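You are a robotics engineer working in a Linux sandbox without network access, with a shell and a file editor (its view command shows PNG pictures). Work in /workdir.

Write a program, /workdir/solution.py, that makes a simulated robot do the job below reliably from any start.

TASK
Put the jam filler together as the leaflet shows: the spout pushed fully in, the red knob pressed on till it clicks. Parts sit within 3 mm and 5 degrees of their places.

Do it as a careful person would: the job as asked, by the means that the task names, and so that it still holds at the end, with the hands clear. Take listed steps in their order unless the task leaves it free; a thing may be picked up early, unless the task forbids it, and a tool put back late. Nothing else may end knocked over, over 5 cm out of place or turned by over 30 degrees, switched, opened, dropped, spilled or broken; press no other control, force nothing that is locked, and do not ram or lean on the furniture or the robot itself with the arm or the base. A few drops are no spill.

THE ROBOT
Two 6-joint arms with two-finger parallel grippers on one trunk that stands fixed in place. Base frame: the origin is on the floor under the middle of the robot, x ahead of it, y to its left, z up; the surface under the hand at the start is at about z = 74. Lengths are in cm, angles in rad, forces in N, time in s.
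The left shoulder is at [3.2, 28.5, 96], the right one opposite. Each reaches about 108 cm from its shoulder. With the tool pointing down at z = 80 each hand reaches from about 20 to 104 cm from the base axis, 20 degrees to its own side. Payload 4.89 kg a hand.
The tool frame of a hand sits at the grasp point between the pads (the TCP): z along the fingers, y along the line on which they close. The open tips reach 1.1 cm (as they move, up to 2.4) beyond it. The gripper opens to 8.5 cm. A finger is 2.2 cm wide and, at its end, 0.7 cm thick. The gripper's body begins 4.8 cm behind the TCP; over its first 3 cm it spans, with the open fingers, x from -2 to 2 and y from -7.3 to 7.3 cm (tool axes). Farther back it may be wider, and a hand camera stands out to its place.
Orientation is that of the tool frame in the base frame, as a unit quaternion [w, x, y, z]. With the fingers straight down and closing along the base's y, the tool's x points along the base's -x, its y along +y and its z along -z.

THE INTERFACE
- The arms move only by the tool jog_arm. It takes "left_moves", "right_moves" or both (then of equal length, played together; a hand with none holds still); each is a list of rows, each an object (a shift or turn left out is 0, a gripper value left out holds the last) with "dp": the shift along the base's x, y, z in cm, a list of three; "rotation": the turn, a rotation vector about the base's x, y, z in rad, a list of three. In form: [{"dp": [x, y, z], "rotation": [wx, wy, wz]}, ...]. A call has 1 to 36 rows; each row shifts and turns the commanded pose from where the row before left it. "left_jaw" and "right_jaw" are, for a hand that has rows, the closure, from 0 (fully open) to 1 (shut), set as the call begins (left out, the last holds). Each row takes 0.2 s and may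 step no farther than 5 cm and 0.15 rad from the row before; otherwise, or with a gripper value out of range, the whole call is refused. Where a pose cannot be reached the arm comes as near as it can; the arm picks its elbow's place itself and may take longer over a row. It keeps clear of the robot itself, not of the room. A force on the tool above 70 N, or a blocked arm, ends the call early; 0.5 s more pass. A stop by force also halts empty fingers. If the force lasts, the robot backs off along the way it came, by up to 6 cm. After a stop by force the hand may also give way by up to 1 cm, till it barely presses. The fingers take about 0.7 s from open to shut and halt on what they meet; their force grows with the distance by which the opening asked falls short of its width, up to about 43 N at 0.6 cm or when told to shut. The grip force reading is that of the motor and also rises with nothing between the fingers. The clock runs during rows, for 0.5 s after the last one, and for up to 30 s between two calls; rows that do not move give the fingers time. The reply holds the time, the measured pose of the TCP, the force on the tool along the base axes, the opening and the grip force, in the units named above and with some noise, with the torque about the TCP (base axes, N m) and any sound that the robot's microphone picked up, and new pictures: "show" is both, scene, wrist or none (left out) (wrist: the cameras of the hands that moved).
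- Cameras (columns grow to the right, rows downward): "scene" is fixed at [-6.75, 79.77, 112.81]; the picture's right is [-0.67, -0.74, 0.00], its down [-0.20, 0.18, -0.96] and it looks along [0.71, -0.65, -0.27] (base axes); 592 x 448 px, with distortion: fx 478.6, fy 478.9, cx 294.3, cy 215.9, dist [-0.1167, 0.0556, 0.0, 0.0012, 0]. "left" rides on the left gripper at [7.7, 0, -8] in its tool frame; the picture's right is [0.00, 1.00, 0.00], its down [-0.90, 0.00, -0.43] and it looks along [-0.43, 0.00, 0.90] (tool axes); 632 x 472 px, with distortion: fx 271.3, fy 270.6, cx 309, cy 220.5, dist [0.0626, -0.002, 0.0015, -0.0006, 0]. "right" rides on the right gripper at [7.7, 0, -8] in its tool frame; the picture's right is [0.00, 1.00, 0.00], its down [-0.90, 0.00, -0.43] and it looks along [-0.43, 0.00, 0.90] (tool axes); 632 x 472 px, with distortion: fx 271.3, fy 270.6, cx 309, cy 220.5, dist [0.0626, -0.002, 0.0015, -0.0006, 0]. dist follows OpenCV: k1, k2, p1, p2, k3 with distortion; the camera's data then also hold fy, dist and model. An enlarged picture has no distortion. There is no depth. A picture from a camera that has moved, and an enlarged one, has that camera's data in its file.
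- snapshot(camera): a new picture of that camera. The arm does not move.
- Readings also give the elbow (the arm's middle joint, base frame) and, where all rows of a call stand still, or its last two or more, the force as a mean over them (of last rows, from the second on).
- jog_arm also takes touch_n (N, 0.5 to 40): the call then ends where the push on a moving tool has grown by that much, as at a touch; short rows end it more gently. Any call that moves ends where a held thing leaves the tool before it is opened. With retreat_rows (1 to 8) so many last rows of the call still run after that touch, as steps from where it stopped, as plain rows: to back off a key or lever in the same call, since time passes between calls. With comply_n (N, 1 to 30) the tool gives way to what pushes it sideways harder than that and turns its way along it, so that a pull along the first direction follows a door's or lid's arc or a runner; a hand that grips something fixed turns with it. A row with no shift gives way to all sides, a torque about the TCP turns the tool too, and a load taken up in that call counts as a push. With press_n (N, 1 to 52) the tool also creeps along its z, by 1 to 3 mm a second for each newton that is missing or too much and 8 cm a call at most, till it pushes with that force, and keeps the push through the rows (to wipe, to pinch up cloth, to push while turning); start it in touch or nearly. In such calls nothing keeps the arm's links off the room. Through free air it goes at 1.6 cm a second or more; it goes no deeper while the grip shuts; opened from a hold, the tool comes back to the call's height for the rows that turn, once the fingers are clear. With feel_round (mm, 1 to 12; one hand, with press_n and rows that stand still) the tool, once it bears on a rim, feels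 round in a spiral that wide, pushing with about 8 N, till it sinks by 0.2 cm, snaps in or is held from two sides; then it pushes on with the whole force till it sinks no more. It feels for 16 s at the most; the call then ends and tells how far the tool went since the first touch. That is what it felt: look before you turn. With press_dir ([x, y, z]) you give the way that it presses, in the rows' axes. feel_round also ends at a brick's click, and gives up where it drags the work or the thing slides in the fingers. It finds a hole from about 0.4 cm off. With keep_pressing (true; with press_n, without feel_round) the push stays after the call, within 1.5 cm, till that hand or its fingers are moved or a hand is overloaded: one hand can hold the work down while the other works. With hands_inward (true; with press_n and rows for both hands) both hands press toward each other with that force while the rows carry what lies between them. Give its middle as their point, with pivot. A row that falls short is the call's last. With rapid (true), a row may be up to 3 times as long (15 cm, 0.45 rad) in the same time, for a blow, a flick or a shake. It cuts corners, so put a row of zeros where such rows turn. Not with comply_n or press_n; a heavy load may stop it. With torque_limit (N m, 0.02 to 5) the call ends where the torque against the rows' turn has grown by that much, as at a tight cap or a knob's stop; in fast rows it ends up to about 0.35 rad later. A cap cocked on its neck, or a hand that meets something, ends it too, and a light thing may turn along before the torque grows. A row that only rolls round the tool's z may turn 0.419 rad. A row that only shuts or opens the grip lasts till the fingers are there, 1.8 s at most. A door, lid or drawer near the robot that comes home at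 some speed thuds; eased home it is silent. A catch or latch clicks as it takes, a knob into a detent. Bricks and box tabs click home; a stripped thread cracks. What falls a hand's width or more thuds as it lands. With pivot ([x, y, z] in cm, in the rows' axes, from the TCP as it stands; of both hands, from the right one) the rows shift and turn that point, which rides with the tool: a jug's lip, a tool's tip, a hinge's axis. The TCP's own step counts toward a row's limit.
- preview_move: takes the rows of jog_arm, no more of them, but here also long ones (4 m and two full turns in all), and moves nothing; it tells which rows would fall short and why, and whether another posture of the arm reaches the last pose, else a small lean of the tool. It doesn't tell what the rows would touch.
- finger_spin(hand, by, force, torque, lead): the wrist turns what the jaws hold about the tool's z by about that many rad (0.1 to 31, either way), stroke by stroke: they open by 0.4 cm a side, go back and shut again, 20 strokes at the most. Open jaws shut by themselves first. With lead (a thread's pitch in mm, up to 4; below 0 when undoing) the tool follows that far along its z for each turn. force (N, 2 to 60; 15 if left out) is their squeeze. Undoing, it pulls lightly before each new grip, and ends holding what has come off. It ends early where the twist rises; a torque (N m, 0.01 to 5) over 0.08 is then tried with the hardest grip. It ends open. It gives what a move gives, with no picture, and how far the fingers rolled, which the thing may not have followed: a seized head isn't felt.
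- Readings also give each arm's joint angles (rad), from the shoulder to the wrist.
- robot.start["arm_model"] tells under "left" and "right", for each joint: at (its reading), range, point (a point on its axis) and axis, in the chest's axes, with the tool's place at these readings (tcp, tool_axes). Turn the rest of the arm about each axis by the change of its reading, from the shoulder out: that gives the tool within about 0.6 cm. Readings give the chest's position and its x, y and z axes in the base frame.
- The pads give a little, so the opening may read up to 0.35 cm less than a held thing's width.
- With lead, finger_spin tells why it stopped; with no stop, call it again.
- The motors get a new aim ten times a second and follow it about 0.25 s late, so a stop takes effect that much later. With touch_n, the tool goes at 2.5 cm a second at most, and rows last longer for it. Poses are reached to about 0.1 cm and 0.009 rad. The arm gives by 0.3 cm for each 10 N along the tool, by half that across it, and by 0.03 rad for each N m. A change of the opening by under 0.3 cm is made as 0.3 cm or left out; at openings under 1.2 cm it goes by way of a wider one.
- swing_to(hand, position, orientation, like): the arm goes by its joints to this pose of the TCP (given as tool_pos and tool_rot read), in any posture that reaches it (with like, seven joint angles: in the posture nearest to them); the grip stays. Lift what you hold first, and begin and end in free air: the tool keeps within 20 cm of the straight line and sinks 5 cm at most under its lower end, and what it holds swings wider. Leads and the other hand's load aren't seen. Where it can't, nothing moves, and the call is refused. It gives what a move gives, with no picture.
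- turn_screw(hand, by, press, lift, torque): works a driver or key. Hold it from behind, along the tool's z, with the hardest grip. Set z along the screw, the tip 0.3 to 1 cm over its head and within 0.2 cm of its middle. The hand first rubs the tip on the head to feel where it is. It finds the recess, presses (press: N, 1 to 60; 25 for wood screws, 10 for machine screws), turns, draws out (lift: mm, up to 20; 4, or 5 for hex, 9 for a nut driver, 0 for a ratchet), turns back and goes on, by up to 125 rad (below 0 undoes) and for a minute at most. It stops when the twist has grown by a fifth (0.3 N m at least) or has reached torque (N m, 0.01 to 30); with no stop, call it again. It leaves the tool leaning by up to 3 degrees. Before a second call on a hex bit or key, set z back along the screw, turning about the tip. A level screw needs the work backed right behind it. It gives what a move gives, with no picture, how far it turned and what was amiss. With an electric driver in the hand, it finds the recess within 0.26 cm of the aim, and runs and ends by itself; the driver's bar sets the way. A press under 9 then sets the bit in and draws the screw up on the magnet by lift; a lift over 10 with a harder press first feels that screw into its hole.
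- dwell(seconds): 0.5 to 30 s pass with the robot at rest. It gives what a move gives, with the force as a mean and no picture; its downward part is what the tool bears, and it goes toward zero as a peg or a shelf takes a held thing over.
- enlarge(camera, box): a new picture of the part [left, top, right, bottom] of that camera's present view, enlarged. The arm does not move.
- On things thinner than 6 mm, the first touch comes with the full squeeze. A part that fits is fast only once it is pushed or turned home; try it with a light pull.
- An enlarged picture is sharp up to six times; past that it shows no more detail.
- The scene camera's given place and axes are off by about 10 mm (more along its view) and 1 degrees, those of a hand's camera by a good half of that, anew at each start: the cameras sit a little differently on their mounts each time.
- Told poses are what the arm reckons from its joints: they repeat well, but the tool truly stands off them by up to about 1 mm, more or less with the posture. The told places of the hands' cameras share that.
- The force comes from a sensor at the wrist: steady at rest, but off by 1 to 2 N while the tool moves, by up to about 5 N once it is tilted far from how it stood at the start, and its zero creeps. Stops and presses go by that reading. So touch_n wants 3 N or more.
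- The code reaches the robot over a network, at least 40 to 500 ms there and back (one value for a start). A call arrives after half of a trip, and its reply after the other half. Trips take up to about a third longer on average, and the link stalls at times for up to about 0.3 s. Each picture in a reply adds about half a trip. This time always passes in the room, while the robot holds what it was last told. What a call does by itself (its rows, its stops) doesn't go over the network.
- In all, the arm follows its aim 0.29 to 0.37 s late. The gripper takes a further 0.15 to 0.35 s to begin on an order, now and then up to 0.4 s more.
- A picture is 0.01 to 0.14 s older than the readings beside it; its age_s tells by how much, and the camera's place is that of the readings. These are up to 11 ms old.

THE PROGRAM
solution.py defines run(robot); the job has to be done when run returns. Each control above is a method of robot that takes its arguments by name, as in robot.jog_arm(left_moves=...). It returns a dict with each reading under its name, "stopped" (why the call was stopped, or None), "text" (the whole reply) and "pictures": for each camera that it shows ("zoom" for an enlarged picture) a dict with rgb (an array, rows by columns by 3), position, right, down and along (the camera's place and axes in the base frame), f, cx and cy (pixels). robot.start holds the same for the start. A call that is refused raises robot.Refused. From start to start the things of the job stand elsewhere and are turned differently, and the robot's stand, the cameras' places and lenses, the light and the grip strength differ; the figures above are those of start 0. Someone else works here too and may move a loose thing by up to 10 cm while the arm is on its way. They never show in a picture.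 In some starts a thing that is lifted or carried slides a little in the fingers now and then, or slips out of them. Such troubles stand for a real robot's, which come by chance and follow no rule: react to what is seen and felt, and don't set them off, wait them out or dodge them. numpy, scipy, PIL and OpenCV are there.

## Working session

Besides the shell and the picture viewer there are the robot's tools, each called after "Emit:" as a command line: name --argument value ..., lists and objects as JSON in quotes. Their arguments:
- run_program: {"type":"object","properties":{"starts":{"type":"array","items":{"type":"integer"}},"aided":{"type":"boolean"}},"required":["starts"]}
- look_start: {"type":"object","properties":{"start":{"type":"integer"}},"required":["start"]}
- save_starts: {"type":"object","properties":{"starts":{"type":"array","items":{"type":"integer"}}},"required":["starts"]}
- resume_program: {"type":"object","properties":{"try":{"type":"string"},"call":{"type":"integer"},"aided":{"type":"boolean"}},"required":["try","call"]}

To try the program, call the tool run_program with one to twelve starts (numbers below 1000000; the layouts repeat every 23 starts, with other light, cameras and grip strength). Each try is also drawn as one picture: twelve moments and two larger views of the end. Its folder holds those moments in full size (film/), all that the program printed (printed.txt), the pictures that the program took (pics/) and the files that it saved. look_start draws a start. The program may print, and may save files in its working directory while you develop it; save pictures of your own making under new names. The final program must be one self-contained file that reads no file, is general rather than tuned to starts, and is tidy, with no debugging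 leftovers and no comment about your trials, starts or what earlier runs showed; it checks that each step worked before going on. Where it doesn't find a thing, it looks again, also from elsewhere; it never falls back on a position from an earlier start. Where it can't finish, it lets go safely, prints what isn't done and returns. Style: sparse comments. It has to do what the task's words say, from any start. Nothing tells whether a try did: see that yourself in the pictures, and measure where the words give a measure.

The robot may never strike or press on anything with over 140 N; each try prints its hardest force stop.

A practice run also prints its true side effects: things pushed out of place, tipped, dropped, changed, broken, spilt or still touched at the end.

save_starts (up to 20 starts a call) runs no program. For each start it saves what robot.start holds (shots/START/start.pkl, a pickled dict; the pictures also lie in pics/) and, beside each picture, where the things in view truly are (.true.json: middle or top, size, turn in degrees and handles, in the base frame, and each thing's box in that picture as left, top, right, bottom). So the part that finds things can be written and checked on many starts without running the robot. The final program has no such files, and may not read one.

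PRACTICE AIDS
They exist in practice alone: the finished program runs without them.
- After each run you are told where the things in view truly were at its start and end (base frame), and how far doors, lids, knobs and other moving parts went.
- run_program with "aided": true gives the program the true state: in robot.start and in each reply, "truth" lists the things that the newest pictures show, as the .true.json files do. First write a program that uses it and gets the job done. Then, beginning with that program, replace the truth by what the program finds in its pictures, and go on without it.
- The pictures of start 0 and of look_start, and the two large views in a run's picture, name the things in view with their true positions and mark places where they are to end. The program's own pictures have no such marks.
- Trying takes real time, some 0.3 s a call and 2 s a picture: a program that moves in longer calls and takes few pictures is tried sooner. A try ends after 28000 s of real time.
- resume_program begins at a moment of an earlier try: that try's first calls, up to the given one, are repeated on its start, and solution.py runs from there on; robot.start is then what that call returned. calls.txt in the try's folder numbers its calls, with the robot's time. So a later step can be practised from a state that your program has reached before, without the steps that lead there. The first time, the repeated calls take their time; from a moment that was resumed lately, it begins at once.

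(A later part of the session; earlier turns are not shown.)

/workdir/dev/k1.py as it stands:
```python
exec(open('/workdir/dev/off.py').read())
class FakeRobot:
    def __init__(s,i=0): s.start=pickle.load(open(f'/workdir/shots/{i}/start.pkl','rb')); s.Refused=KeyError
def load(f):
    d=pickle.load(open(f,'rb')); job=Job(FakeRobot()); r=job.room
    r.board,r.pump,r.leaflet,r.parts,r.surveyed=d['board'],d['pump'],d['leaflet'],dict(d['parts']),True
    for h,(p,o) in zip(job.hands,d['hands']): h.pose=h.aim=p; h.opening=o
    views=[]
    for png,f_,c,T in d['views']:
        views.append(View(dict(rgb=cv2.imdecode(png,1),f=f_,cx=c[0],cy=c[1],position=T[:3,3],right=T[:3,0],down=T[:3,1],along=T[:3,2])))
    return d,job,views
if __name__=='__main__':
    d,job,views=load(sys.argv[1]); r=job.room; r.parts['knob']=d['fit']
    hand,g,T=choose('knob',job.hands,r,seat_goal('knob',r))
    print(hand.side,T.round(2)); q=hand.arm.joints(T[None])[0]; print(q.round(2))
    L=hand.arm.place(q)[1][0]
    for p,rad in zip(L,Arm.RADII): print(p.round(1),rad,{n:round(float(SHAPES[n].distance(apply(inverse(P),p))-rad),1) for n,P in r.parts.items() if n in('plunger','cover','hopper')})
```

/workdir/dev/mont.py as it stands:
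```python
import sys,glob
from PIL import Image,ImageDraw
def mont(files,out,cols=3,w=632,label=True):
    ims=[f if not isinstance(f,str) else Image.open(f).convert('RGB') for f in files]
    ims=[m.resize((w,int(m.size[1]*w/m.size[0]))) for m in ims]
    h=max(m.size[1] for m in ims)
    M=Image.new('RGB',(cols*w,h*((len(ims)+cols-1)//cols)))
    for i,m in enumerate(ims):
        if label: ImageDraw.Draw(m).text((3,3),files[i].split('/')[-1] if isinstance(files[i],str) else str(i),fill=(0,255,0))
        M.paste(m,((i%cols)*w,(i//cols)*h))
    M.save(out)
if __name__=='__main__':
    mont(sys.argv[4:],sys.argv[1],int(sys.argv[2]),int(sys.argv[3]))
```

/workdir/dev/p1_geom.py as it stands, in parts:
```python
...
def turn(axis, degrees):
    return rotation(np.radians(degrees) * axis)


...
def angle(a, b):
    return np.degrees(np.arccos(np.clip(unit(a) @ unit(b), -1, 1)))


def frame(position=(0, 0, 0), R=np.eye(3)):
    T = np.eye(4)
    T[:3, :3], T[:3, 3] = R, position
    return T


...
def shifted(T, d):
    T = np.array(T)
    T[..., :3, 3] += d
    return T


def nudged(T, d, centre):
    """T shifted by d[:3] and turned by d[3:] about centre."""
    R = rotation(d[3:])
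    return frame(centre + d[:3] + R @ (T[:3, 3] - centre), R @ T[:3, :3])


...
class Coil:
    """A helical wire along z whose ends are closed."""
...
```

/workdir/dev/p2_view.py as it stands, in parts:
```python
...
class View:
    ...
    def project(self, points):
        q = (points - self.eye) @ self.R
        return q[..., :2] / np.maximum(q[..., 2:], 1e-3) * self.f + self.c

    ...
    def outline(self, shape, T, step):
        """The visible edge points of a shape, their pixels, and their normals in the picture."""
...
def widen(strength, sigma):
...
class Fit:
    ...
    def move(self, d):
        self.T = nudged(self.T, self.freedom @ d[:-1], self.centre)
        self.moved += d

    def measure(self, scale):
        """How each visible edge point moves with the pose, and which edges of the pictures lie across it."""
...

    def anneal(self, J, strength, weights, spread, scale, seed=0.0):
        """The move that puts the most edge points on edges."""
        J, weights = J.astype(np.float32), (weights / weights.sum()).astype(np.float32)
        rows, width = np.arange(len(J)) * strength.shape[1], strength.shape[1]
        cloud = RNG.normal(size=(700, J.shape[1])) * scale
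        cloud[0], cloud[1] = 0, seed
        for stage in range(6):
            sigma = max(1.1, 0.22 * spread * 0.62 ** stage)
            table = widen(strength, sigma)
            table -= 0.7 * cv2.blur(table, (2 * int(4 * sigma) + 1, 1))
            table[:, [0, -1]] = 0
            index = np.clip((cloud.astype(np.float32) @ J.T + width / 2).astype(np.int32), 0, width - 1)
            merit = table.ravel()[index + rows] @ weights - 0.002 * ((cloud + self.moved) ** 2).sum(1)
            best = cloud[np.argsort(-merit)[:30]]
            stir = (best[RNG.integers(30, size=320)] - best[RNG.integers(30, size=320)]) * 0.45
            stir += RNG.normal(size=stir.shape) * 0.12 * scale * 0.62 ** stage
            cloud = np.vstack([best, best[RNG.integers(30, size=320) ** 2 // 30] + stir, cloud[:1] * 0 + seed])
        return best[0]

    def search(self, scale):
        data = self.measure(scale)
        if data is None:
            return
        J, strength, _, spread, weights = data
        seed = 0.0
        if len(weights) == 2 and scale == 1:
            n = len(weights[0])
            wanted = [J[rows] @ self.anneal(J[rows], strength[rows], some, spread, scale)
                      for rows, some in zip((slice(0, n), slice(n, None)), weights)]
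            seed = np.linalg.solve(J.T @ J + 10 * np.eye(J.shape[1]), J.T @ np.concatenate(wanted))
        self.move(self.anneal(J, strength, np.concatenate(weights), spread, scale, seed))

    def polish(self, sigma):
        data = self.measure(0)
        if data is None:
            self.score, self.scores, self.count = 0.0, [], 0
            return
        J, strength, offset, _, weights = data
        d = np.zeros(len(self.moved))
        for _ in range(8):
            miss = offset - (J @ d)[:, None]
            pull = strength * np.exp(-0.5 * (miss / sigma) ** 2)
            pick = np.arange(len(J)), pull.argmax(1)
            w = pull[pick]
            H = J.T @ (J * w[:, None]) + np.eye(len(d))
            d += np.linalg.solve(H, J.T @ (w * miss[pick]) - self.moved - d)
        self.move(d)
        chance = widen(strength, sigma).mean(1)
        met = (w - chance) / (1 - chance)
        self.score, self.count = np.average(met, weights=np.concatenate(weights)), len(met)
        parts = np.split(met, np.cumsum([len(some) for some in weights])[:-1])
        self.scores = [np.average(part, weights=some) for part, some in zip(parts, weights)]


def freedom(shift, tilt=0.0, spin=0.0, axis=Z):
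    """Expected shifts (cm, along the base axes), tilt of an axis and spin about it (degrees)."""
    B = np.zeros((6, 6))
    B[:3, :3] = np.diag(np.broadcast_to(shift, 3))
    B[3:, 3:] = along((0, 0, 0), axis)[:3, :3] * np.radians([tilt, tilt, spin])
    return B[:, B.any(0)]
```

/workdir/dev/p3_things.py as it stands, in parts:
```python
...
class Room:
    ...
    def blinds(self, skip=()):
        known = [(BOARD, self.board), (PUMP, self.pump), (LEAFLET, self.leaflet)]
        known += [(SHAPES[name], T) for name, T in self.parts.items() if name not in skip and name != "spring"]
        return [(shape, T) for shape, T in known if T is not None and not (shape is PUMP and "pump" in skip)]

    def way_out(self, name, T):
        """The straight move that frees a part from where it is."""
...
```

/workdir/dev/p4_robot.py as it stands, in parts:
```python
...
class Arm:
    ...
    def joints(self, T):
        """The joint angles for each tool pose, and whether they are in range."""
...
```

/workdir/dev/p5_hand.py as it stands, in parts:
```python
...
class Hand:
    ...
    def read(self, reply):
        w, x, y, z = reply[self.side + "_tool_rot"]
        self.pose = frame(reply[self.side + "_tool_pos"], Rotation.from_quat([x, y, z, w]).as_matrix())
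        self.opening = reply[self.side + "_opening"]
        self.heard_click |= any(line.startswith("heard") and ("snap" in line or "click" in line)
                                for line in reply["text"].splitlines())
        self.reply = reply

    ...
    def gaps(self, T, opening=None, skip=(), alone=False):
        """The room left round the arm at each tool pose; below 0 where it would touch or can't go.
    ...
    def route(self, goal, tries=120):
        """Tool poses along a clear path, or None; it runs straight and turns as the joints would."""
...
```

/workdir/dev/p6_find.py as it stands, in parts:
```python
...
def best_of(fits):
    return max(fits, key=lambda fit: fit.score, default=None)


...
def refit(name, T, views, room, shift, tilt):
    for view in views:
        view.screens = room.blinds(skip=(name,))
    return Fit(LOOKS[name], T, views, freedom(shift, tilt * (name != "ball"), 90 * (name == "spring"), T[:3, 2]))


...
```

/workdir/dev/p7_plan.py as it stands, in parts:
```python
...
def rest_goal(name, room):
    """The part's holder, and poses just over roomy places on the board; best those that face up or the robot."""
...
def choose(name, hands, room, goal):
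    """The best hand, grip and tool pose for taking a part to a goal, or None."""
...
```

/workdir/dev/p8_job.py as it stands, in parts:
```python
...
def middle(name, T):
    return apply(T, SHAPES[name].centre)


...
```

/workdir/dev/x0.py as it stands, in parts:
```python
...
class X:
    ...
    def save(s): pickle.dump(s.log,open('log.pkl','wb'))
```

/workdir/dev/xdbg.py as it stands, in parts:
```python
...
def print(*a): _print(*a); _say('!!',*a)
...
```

View /tmp/m.png

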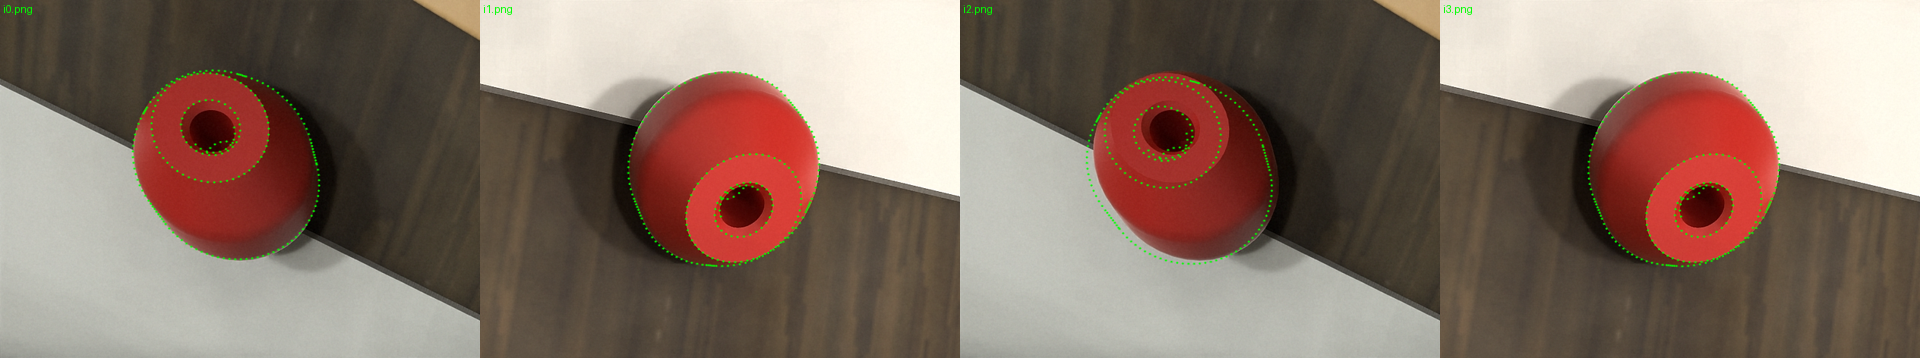

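```bash
cd /workdir; cat > dev/k5.py <<'EOF'
exec(open('/workdir/dev/k1.py').read().split("if __name__")[0])
import time
rng=np.random.default_rng(1)
new=Fit.search
def old(self,scale):
    data=self.measure(scale)
    if data is None: return
    J,strength,_,spread,weights=data; self.move(self.anneal(J,strength,np.concatenate(weights),spread,scale))
for name,files in (('knob',['141/d171','148/d173','150/d255','150/d278','154/d199','154/d216']),('spring',['141/d070','148/d069','150/d071','150/d087','150/d115','154/d070'])):
  for f in files:
    d,job,views=load(f'/workdir/runs/022_start{f}_inspect_{name}.pkl'); r=job.room; res=[]
    for fn in (old,new):
        Fit.search=fn; rng=np.random.default_rng(1); t0=time.time()
        fs=[refit(name,nudged(d['fit'],np.r_[rng.normal(size=3)*.3,rng.normal(size=3)*.06],middle(name,d['fit'])),views,r,.35,6) for _ in range(14)]
        res.append(([x.score for x in fs],time.time()-t0))
    top=max(max(s) for s,_ in res)
    print(name,f,'base',round(angle(*(middle(name,d['fit'])-v.eye for v in views))),'top',round(top,2),[(int(sum(np.array(s)>.85*top)),round(float(np.mean(s)),2),round(t/14,2)) for s,t in res])
EOF
python3 -W ignore dev/k5.py
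```

```text
knob 141/d171 base 44 top 0.69 [(13, 0.64, 0.1), (13, 0.64, 0.11)]
knob 148/d173 base 44 top 0.62 [(14, 0.61, 0.13), (14, 0.61, 0.14)]
knob 150/d255 base 44 top 0.51 [(8, 0.45, 0.15), (11, 0.47, 0.15)]
knob 150/d278 base 44 top 0.71 [(14, 0.69, 0.1), (14, 0.68, 0.11)]
knob 154/d199 base 44 top 0.66 [(14, 0.65, 0.1), (14, 0.65, 0.1)]
knob 154/d216 base 43 top 0.65 [(13, 0.62, 0.08), (13, 0.58, 0.11)]
spring 141/d070 base 42 top 0.27 [(8, 0.22, 0.14), (8, 0.22, 0.15)]
spring 148/d069 base 45 top 0.26 [(1, 0.17, 0.11), (3, 0.18, 0.15)]
spring 150/d071 base 43 top 0.22 [(3, 0.14, 0.14), (2, 0.15, 0.14)]
spring 150/d087 base 44 top 0.21 [(0, 0.13, 0.13), (2, 0.16, 0.15)]
spring 150/d115 base 44 top 0.3 [(2, 0.18, 0.11), (3, 0.19, 0.18)]
spring 154/d070 base 44 top 0.35 [(4, 0.26, 0.12), (7, 0.25, 0.13)]
```

```bash
cd /workdir; cat > /tmp/e.py <<'EOF'
f='/workdir/dev/p2_view.py'
s=open(f).read()
a=s.index("    def anneal(self"); b=s.index("    def polish(self, sigma):")
s=s[:a]+'''    def search(self, scale):
        data = self.measure(scale)
        if data is None:
            return
        J, strength, _, spread, weights = data
        J, weights = J.astype(np.float32), np.concatenate(weights, dtype=np.float32)
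        rows, width = np.arange(len(J)) * strength.shape[1], strength.shape[1]
        cloud = RNG.normal(size=(700, J.shape[1])) * scale
        cloud[0] = 0
        for stage in range(6):
            sigma = max(1.1, 0.22 * spread * 0.62 ** stage)
            table = widen(strength, sigma)
            table -= 0.7 * cv2.blur(table, (2 * int(4 * sigma) + 1, 1))
            table[:, [0, -1]] = 0
            index = np.clip((cloud.astype(np.float32) @ J.T + width / 2).astype(np.int32), 0, width - 1)
            merit = table.ravel()[index + rows] @ weights / weights.sum() - 0.002 * ((cloud + self.moved) ** 2).sum(1)
            best = cloud[np.argsort(-merit)[:30]]
            stir = (best[RNG.integers(30, size=320)] - best[RNG.integers(30, size=320)]) * 0.45
            stir += RNG.normal(size=stir.shape) * 0.12 * scale * 0.62 ** stage
            cloud = np.vstack([best, best[RNG.integers(30, size=320) ** 2 // 30] + stir])
        self.move(best[0])

'''+s[b:]
open(f,'w').write(s)
EOF
python3 /tmp/e.py; cat > dev/k6.py <<'EOF'
exec(open('/workdir/dev/k1.py').read().split("if __name__")[0])
i=0
for f in ['141/d070','154/d070']:
    d,job,views=load(f'/workdir/runs/022_start{f}_inspect_spring.pkl'); r=job.room
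    for v in views:
        g=best_of(refit('spring',d['fit']@frame(R=turn(Z,a)),[v],r,.12,3) for a in range(0,360,30)); print(g.score)
        c=v.project(g.centre).astype(int); k=4; h=110
        im=cv2.resize(v.rgb[c[1]-h:c[1]+h,c[0]-h:c[0]+h],None,fx=k,fy=k,interpolation=cv2.INTER_CUBIC)
        for a in v.outline(LOOKS['spring'],g.T,.1)[1]:
            a=(a-c+h+.5)*k-.5; cv2.circle(im,(int(a[0]*16),int(a[1]*16)),20,(0,255,0),-1,cv2.LINE_AA,4)
        Image.fromarray(im).save(f'/tmp/i{i}.png'); i+=1
EOF
python3 -W ignore dev/k6.py;  python3 dev/mont.py /tmp/m.png 2 800 /tmp/i[0-3].png
```

```text
0.3067856167452278
0.2667488943392188
0.37134345773437966
0.39276670190978097
```

View /tmp/m.png

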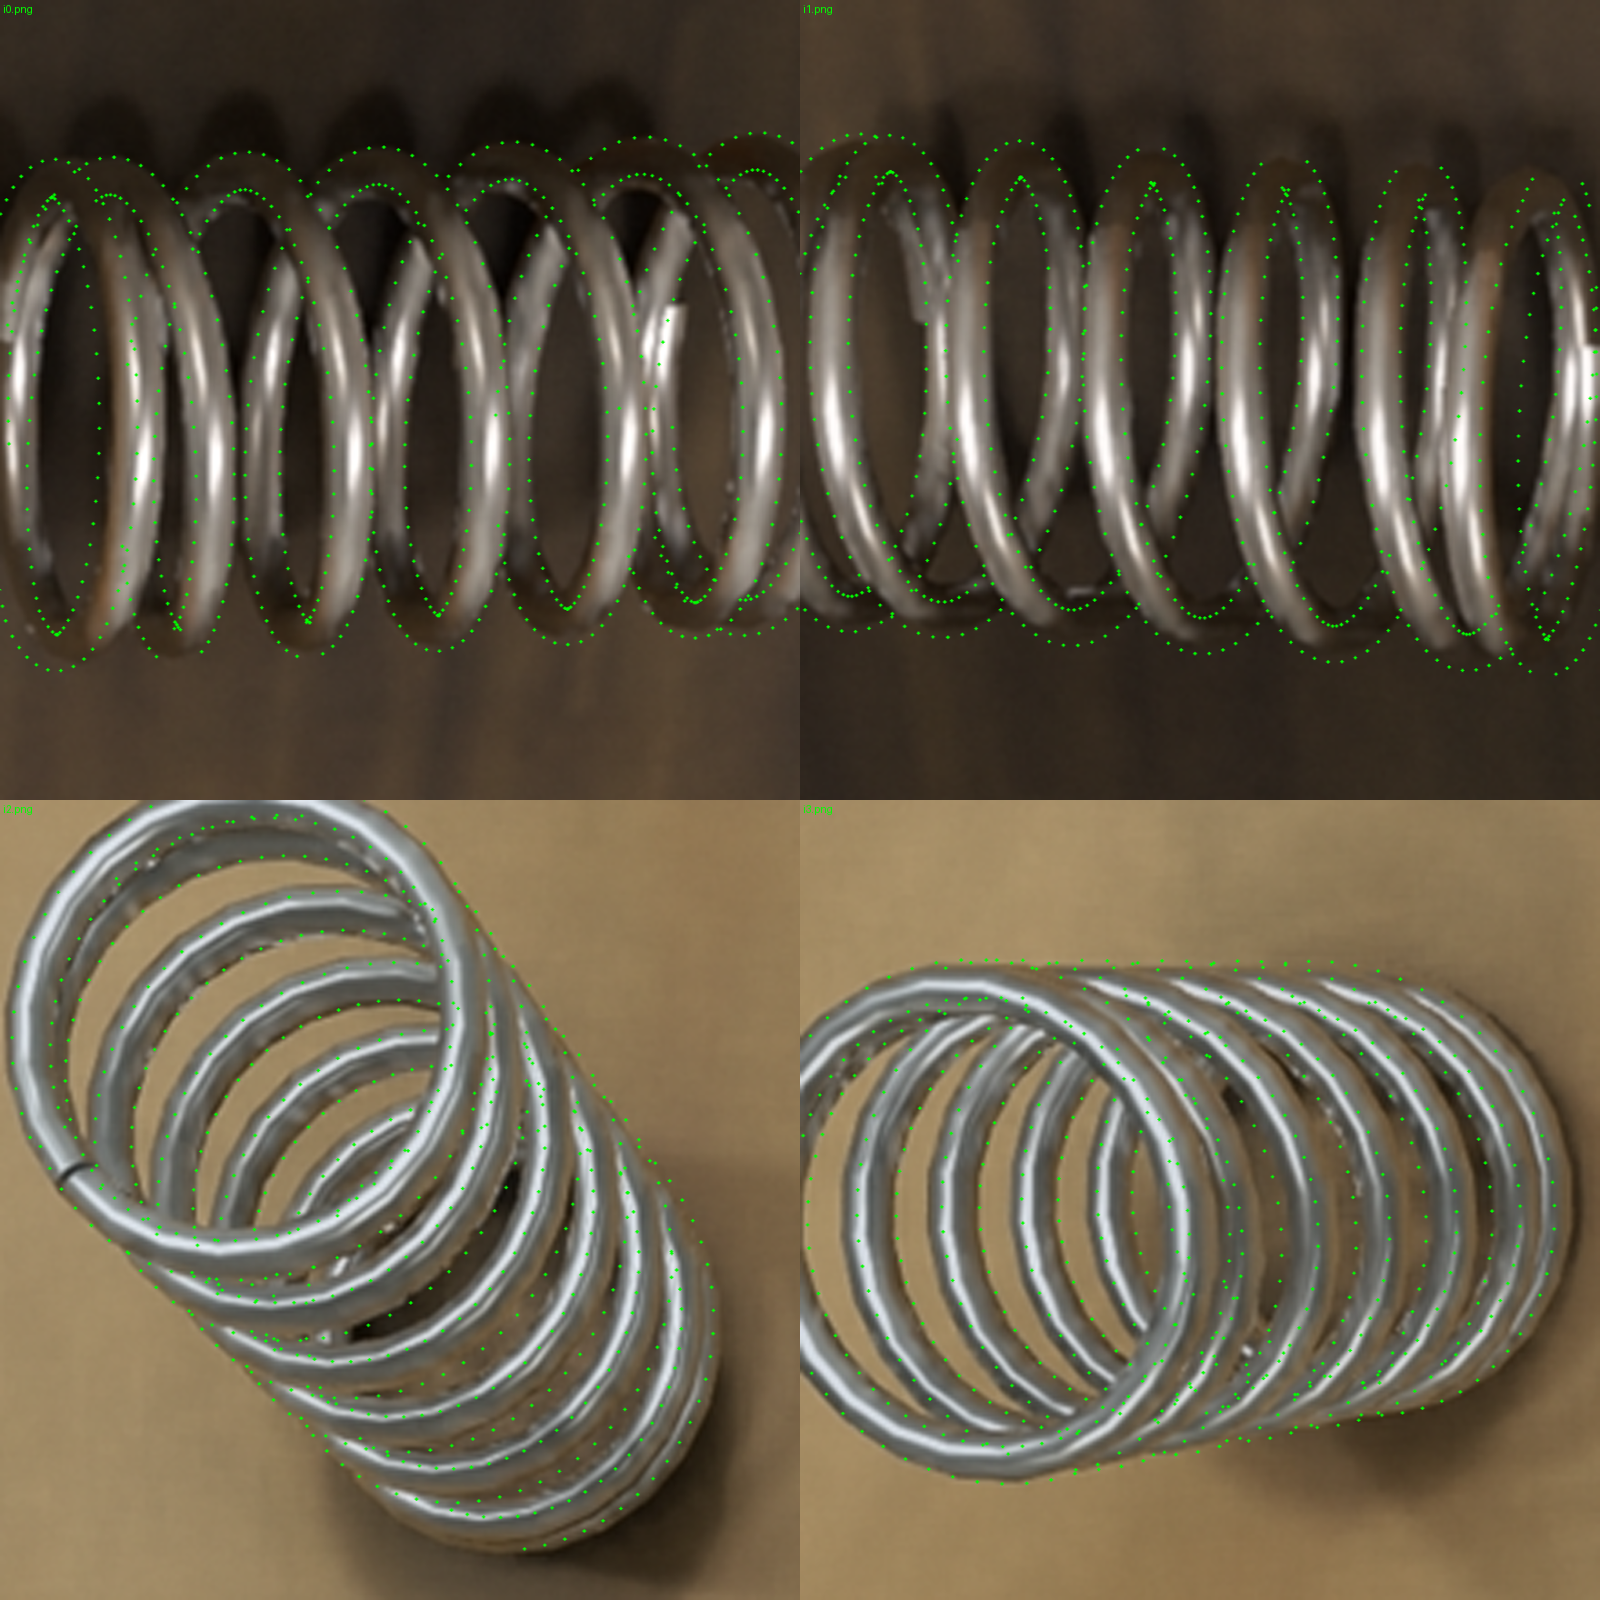

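```bash
cd /workdir; cat > dev/k7.py <<'EOF'
exec(open('/workdir/dev/k1.py').read().split("if __name__")[0])
import time
name='spring'
def rf(T,views,r,shift,tilt,spin):
    for v in views: v.screens=r.blinds(skip=(name,))
    return Fit(LOOKS[name],T,views,freedom(shift,tilt,spin,T[:3,2]))
def A(T,views,r):
    fits=[rf(T,views,r,.35,6,90) for _ in range(2)]+search(name,views,r,middle(name,T),2.0,count=12)
    return best_of(rf(f.T,views,r,.12,4,90) for f in sorted(fits,key=lambda f:-f.score)[:3])
def B(T,views,r):
    fits=[rf(T,views,r,.35,6,90) for _ in range(2)]+search(name,views,r,middle(name,T),2.0,count=12)
    f=best_of(fits)
    for k in range(2): f=best_of([f]+[rf(f.T@s,views,r,.12,3,25) for s in SPINS[::4]])
    return f
for f in ['141/d070','148/d069','150/d071','150/d087','150/d115','154/d070']:
    d,job,views=load(f'/workdir/runs/022_start{f}_inspect_{name}.pkl'); r=job.room; c=np.array(d['truth']['return spring']['centre'])
    for fn in (A,B):
        rng=np.random.default_rng(1); t0=time.time()
        fs=[fn(nudged(d['fit'],np.r_[rng.normal(size=3)*.3,rng.normal(size=3)*.06],middle(name,d['fit']))@SPINS[rng.integers(36)],views,r) for _ in range(5)]
        e=np.array([x.centre-c for x in fs])
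        print(f,fn.__name__,np.round([x.score for x in fs],2),'mean',e.mean(0).round(2),'sd',e.std(0).round(2),'tilt',np.round([angle(x.T[:3,2],Z) for x in fs],0),round((time.time()-t0)/5,1))
EOF
python3 -W ignore dev/k7.py
```

```text
141/d070 A [0.26 0.22 0.25 0.18 0.26] mean [-0.12  0.11 -0.07] sd [0.12 0.   0.01] tilt [89. 89. 89. 89. 89.] 2.9
141/d070 B [0.26 0.26 0.26 0.27 0.23] mean [-0.12  0.11 -0.06] sd [0.13 0.   0.  ] tilt [89. 89. 89. 89. 89.] 4.8
148/d069 A [0.22 0.2  0.21 0.24 0.2 ] mean [ 0.05 -0.07 -0.06] sd [0.02 0.02 0.1 ] tilt [2. 3. 3. 2. 2.] 2.2
148/d069 B [0.25 0.24 0.25 0.23 0.25] mean [ 0.02 -0.06 -0.15] sd [0.01 0.04 0.12] tilt [2. 1. 1. 1. 1.] 3.8
150/d071 A [0.22 0.21 0.2  0.18 0.25] mean [-0.17 -0.07  0.01] sd [0.02 0.04 0.11] tilt [1. 1. 1. 9. 2.] 2.3
150/d071 B [0.1  0.22 0.22 0.22 0.23] mean [-0.   -0.29 -0.15] sd [0.38 0.47 0.48] tilt [87.  1.  1.  1.  1.] 3.7
150/d087 A [0.18 0.2  0.2  0.18 0.18] mean [-0.18 -0.13 -0.02] sd [0.01 0.02 0.08] tilt [1. 1. 1. 1. 1.] 2.1
150/d087 B [0.23 0.22 0.23 0.22 0.21] mean [-0.19 -0.12  0.11] sd [0.02 0.01 0.12] tilt [1. 1. 1. 1. 1.] 3.5
150/d115 A [0.25 0.31 0.23 0.16 0.29] mean [-0.18 -0.2  -0.19] sd [0.03 0.04 0.14] tilt [1. 1. 0. 8. 1.] 1.9
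150/d115 B [0.31 0.31 0.31 0.3  0.31] mean [-0.15 -0.2  -0.18] sd [0.01 0.   0.05] tilt [0. 1. 0. 1. 1.] 3.3
154/d070 A [0.3  0.34 0.35 0.33 0.31] mean [-0.09 -0.05 -0.28] sd [0.01 0.   0.04] tilt [0. 0. 1. 1. 1.] 1.9
154/d070 B [0.34 0.35 0.35 0.35 0.37] mean [-0.09 -0.05 -0.26] sd [0. 0. 0.] tilt [0. 0. 1. 0. 0.] 3.2
```

```bash
cd /workdir; cat > dev/k8.py <<'EOF'
exec(open('/workdir/dev/k1.py').read().split("if __name__")[0])
from multiprocessing import Pool
name='spring'; D=[]
for f in ['141/d070','148/d069','150/d087','150/d115','154/d070']:
    d,job,views=load(f'/workdir/runs/022_start{f}_inspect_{name}.pkl'); T=d['fit']
    if abs(T[2,2])>.9: T=frame(np.r_[middle(name,T)[:2],job.room.board[2,3]])
    else: T=shifted(T,X*(d['truth']['return spring']['centre'][0]-middle(name,T)[0]))
    D.append((T,views))
def ev(p):
    sh=Coil(*p); out=[]
    for T,views in D:
        fr=freedom((.08,.08,.04),1,15,T[:3,2])
        out.append(np.mean([best_of(Fit(sh,T@s,[v],fr) for s in SPINS[::4]).score for v in views]))
    return p,np.round(out,2),round(float(np.mean(out)),3)
ps=[(0.97,0.075,3.2,n,dd) for n in (6.5,7,7.5) for dd in (.6,.75,.85,1.0,1.2)]+[(r,w,h,7,.85) for r,w,h in ((.95,.075,3.2),(.99,.075,3.2),(.97,.06,3.2),(.97,.09,3.2),(.97,.075,3.1),(.97,.075,3.3))]
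with Pool(2) as P:
    for r in P.imap(ev,ps): print(*r)
EOF
OMP_NUM_THREADS=1 python3 -W ignore dev/k8.py
```

```text
(0.97, 0.075, 3.2, 6.5, 0.6) [0.25 0.28 0.27 0.26 0.35] 0.284
(0.97, 0.075, 3.2, 6.5, 0.75) [0.17 0.27 0.27 0.31 0.32] 0.269
(0.97, 0.075, 3.2, 6.5, 0.85) [0.14 0.25 0.24 0.28 0.3 ] 0.243
(0.97, 0.075, 3.2, 6.5, 1.0) [0.16 0.22 0.2  0.24 0.24] 0.212
(0.97, 0.075, 3.2, 6.5, 1.2) [0.19 0.25 0.28 0.22 0.23] 0.233
(0.97, 0.075, 3.2, 7, 0.6) [0.17 0.22 0.18 0.22 0.25] 0.208
(0.97, 0.075, 3.2, 7, 0.75) [0.22 0.25 0.24 0.31 0.31] 0.267
(0.97, 0.075, 3.2, 7, 0.85) [0.25 0.26 0.26 0.32 0.34] 0.287
(0.97, 0.075, 3.2, 7, 1.0) [0.17 0.24 0.26 0.29 0.32] 0.256
(0.97, 0.075, 3.2, 7, 1.2) [0.17 0.23 0.21 0.23 0.27] 0.221
(0.97, 0.075, 3.2, 7.5, 0.6) [0.16 0.2  0.19 0.21 0.22] 0.194
(0.97, 0.075, 3.2, 7.5, 0.75) [0.15 0.23 0.2  0.2  0.23] 0.201
(0.97, 0.075, 3.2, 7.5, 0.85) [0.13 0.2  0.2  0.26 0.29] 0.216
(0.97, 0.075, 3.2, 7.5, 1.0) [0.22 0.25 0.23 0.27 0.34] 0.262
(0.97, 0.075, 3.2, 7.5, 1.2) [0.21 0.26 0.27 0.28 0.31] 0.267
(0.95, 0.075, 3.2, 7, 0.85) [0.26 0.33 0.3  0.32 0.37] 0.314
(0.99, 0.075, 3.2, 7, 0.85) [0.23 0.26 0.27 0.25 0.28] 0.257
(0.97, 0.06, 3.2, 7, 0.85) [0.21 0.25 0.26 0.26 0.29] 0.253
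(0.97, 0.09, 3.2, 7, 0.85) [0.21 0.26 0.22 0.29 0.29] 0.255
(0.97, 0.075, 3.1, 7, 0.85) [0.25 0.28 0.24 0.31 0.35] 0.288
(0.97, 0.075, 3.3, 7, 0.85) [0.2  0.26 0.3  0.32 0.32] 0.28
```

```bash
cd /workdir; sed -i 's/^ps=.*/ps=[(r,w,3.2,7,.85) for r in (.92,.935,.95) for w in (.068,.075,.083)]+[(.945,.075,h,n,dd) for h in (3.1,3.2) for n,dd in ((6.5,.6),(6.75,.75),(7,.88),(7.25,1.0),(7,.8))]/' dev/k8.py; OMP_NUM_THREADS=1 python3 -W ignore dev/k8.py
```

```text
(0.92, 0.068, 3.2, 7, 0.85) [0.25 0.33 0.3  0.32 0.34] 0.308
(0.92, 0.075, 3.2, 7, 0.85) [0.27 0.31 0.31 0.35 0.39] 0.324
(0.92, 0.083, 3.2, 7, 0.85) [0.29 0.32 0.33 0.37 0.39] 0.341
(0.935, 0.068, 3.2, 7, 0.85) [0.32 0.3  0.27 0.3  0.35] 0.308
(0.935, 0.075, 3.2, 7, 0.85) [0.34 0.28 0.32 0.38 0.37] 0.337
(0.935, 0.083, 3.2, 7, 0.85) [0.29 0.34 0.31 0.37 0.38] 0.337
(0.95, 0.068, 3.2, 7, 0.85) [0.25 0.26 0.25 0.31 0.34] 0.283
(0.95, 0.075, 3.2, 7, 0.85) [0.29 0.32 0.34 0.32 0.34] 0.321
(0.95, 0.083, 3.2, 7, 0.85) [0.26 0.27 0.31 0.34 0.39] 0.313
(0.945, 0.075, 3.1, 6.5, 0.6) [0.26 0.32 0.29 0.39 0.38] 0.327
(0.945, 0.075, 3.1, 6.75, 0.75) [0.28 0.3  0.29 0.34 0.36] 0.314
(0.945, 0.075, 3.1, 7, 0.88) [0.3  0.28 0.31 0.38 0.36] 0.327
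(0.945, 0.075, 3.1, 7.25, 1.0) [0.27 0.27 0.29 0.37 0.38] 0.318
(0.945, 0.075, 3.1, 7, 0.8) [0.24 0.29 0.27 0.37 0.37] 0.307
(0.945, 0.075, 3.2, 6.5, 0.6) [0.29 0.28 0.32 0.37 0.38] 0.329
(0.945, 0.075, 3.2, 6.75, 0.75) [0.28 0.3  0.29 0.31 0.38] 0.313
(0.945, 0.075, 3.2, 7, 0.88) [0.31 0.29 0.34 0.36 0.35] 0.327
(0.945, 0.075, 3.2, 7.25, 1.0) [0.31 0.32 0.35 0.33 0.35] 0.332
(0.945, 0.075, 3.2, 7, 0.8) [0.26 0.32 0.33 0.34 0.37] 0.322
```

```bash
cd /workdir; cat > dev/k9.py <<'EOF'
exec(open('/workdir/dev/k1.py').read().split("if __name__")[0])
d,job,views=load('/workdir/runs/022_start150/d255_inspect_knob.pkl'); r=job.room
for k in range(5):
    r.parts['knob']=d['fit']
    for h in job.hands: h.load=None; h.pose=h.aim=frame(h.arm.base + h.arm.mirror * (34, 10, 12), DOWN)
    goal=rest_goal('knob',r); hand,g,T=choose('knob',job.hands,r,goal)
    way=r.way_out('knob',d['fit']); hand.pose=hand.aim=shifted(T,way); del r.parts['knob']; hand.load,hand.hold,hand.width,hand.opening='knob',g.hold,3.6,3.55
    G,price,P=goal.best(hand,'knob',hand.hold,3.6); G=shifted(G,goal.way)
    print(hand.side,round(price,2),hand.arm.joints(np.array([hand.pose,G]))[0].round(2).tolist(),hand.gaps(np.array([hand.pose,G])).round(2),G[:3,3].round(1),hand.route(G) is not None)
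EOF
python3 -W ignore dev/k9.py
```

```text
right 1.55 [[0.6, 1.13, 0.85, 1.99, 2.23, 1.75], [-0.04, 1.07, 0.74, 1.06, 1.6, -0.03]] [1.03 3.  ] [ 72.7 -32.   82.4] True
right 1.56 [[0.6, 1.13, 0.85, 1.99, 2.23, 1.75], [-0.09, 1.06, 0.77, 1.08, 1.63, -0.07]] [1.03 3.  ] [ 72.7 -36.   82.4] True
right 1.55 [[0.6, 1.13, 0.85, 1.99, 2.23, 1.75], [-0.09, 1.06, 0.77, 1.08, 1.63, -0.07]] [1.03 3.  ] [ 72.7 -36.   82.4] True
right 1.55 [[0.6, 1.13, 0.85, 1.99, 2.23, 1.75], [-0.07, 1.07, 0.76, 1.07, 1.62, -0.05]] [1.03 3.  ] [ 72.7 -34.   82.4] True
right 1.57 [[0.6, 1.13, 0.85, 1.99, 2.23, 1.75], [-0.04, 1.01, 0.86, 1.12, 1.6, -0.03]] [1.03 3.  ] [ 70.8 -32.   82.4] True
```

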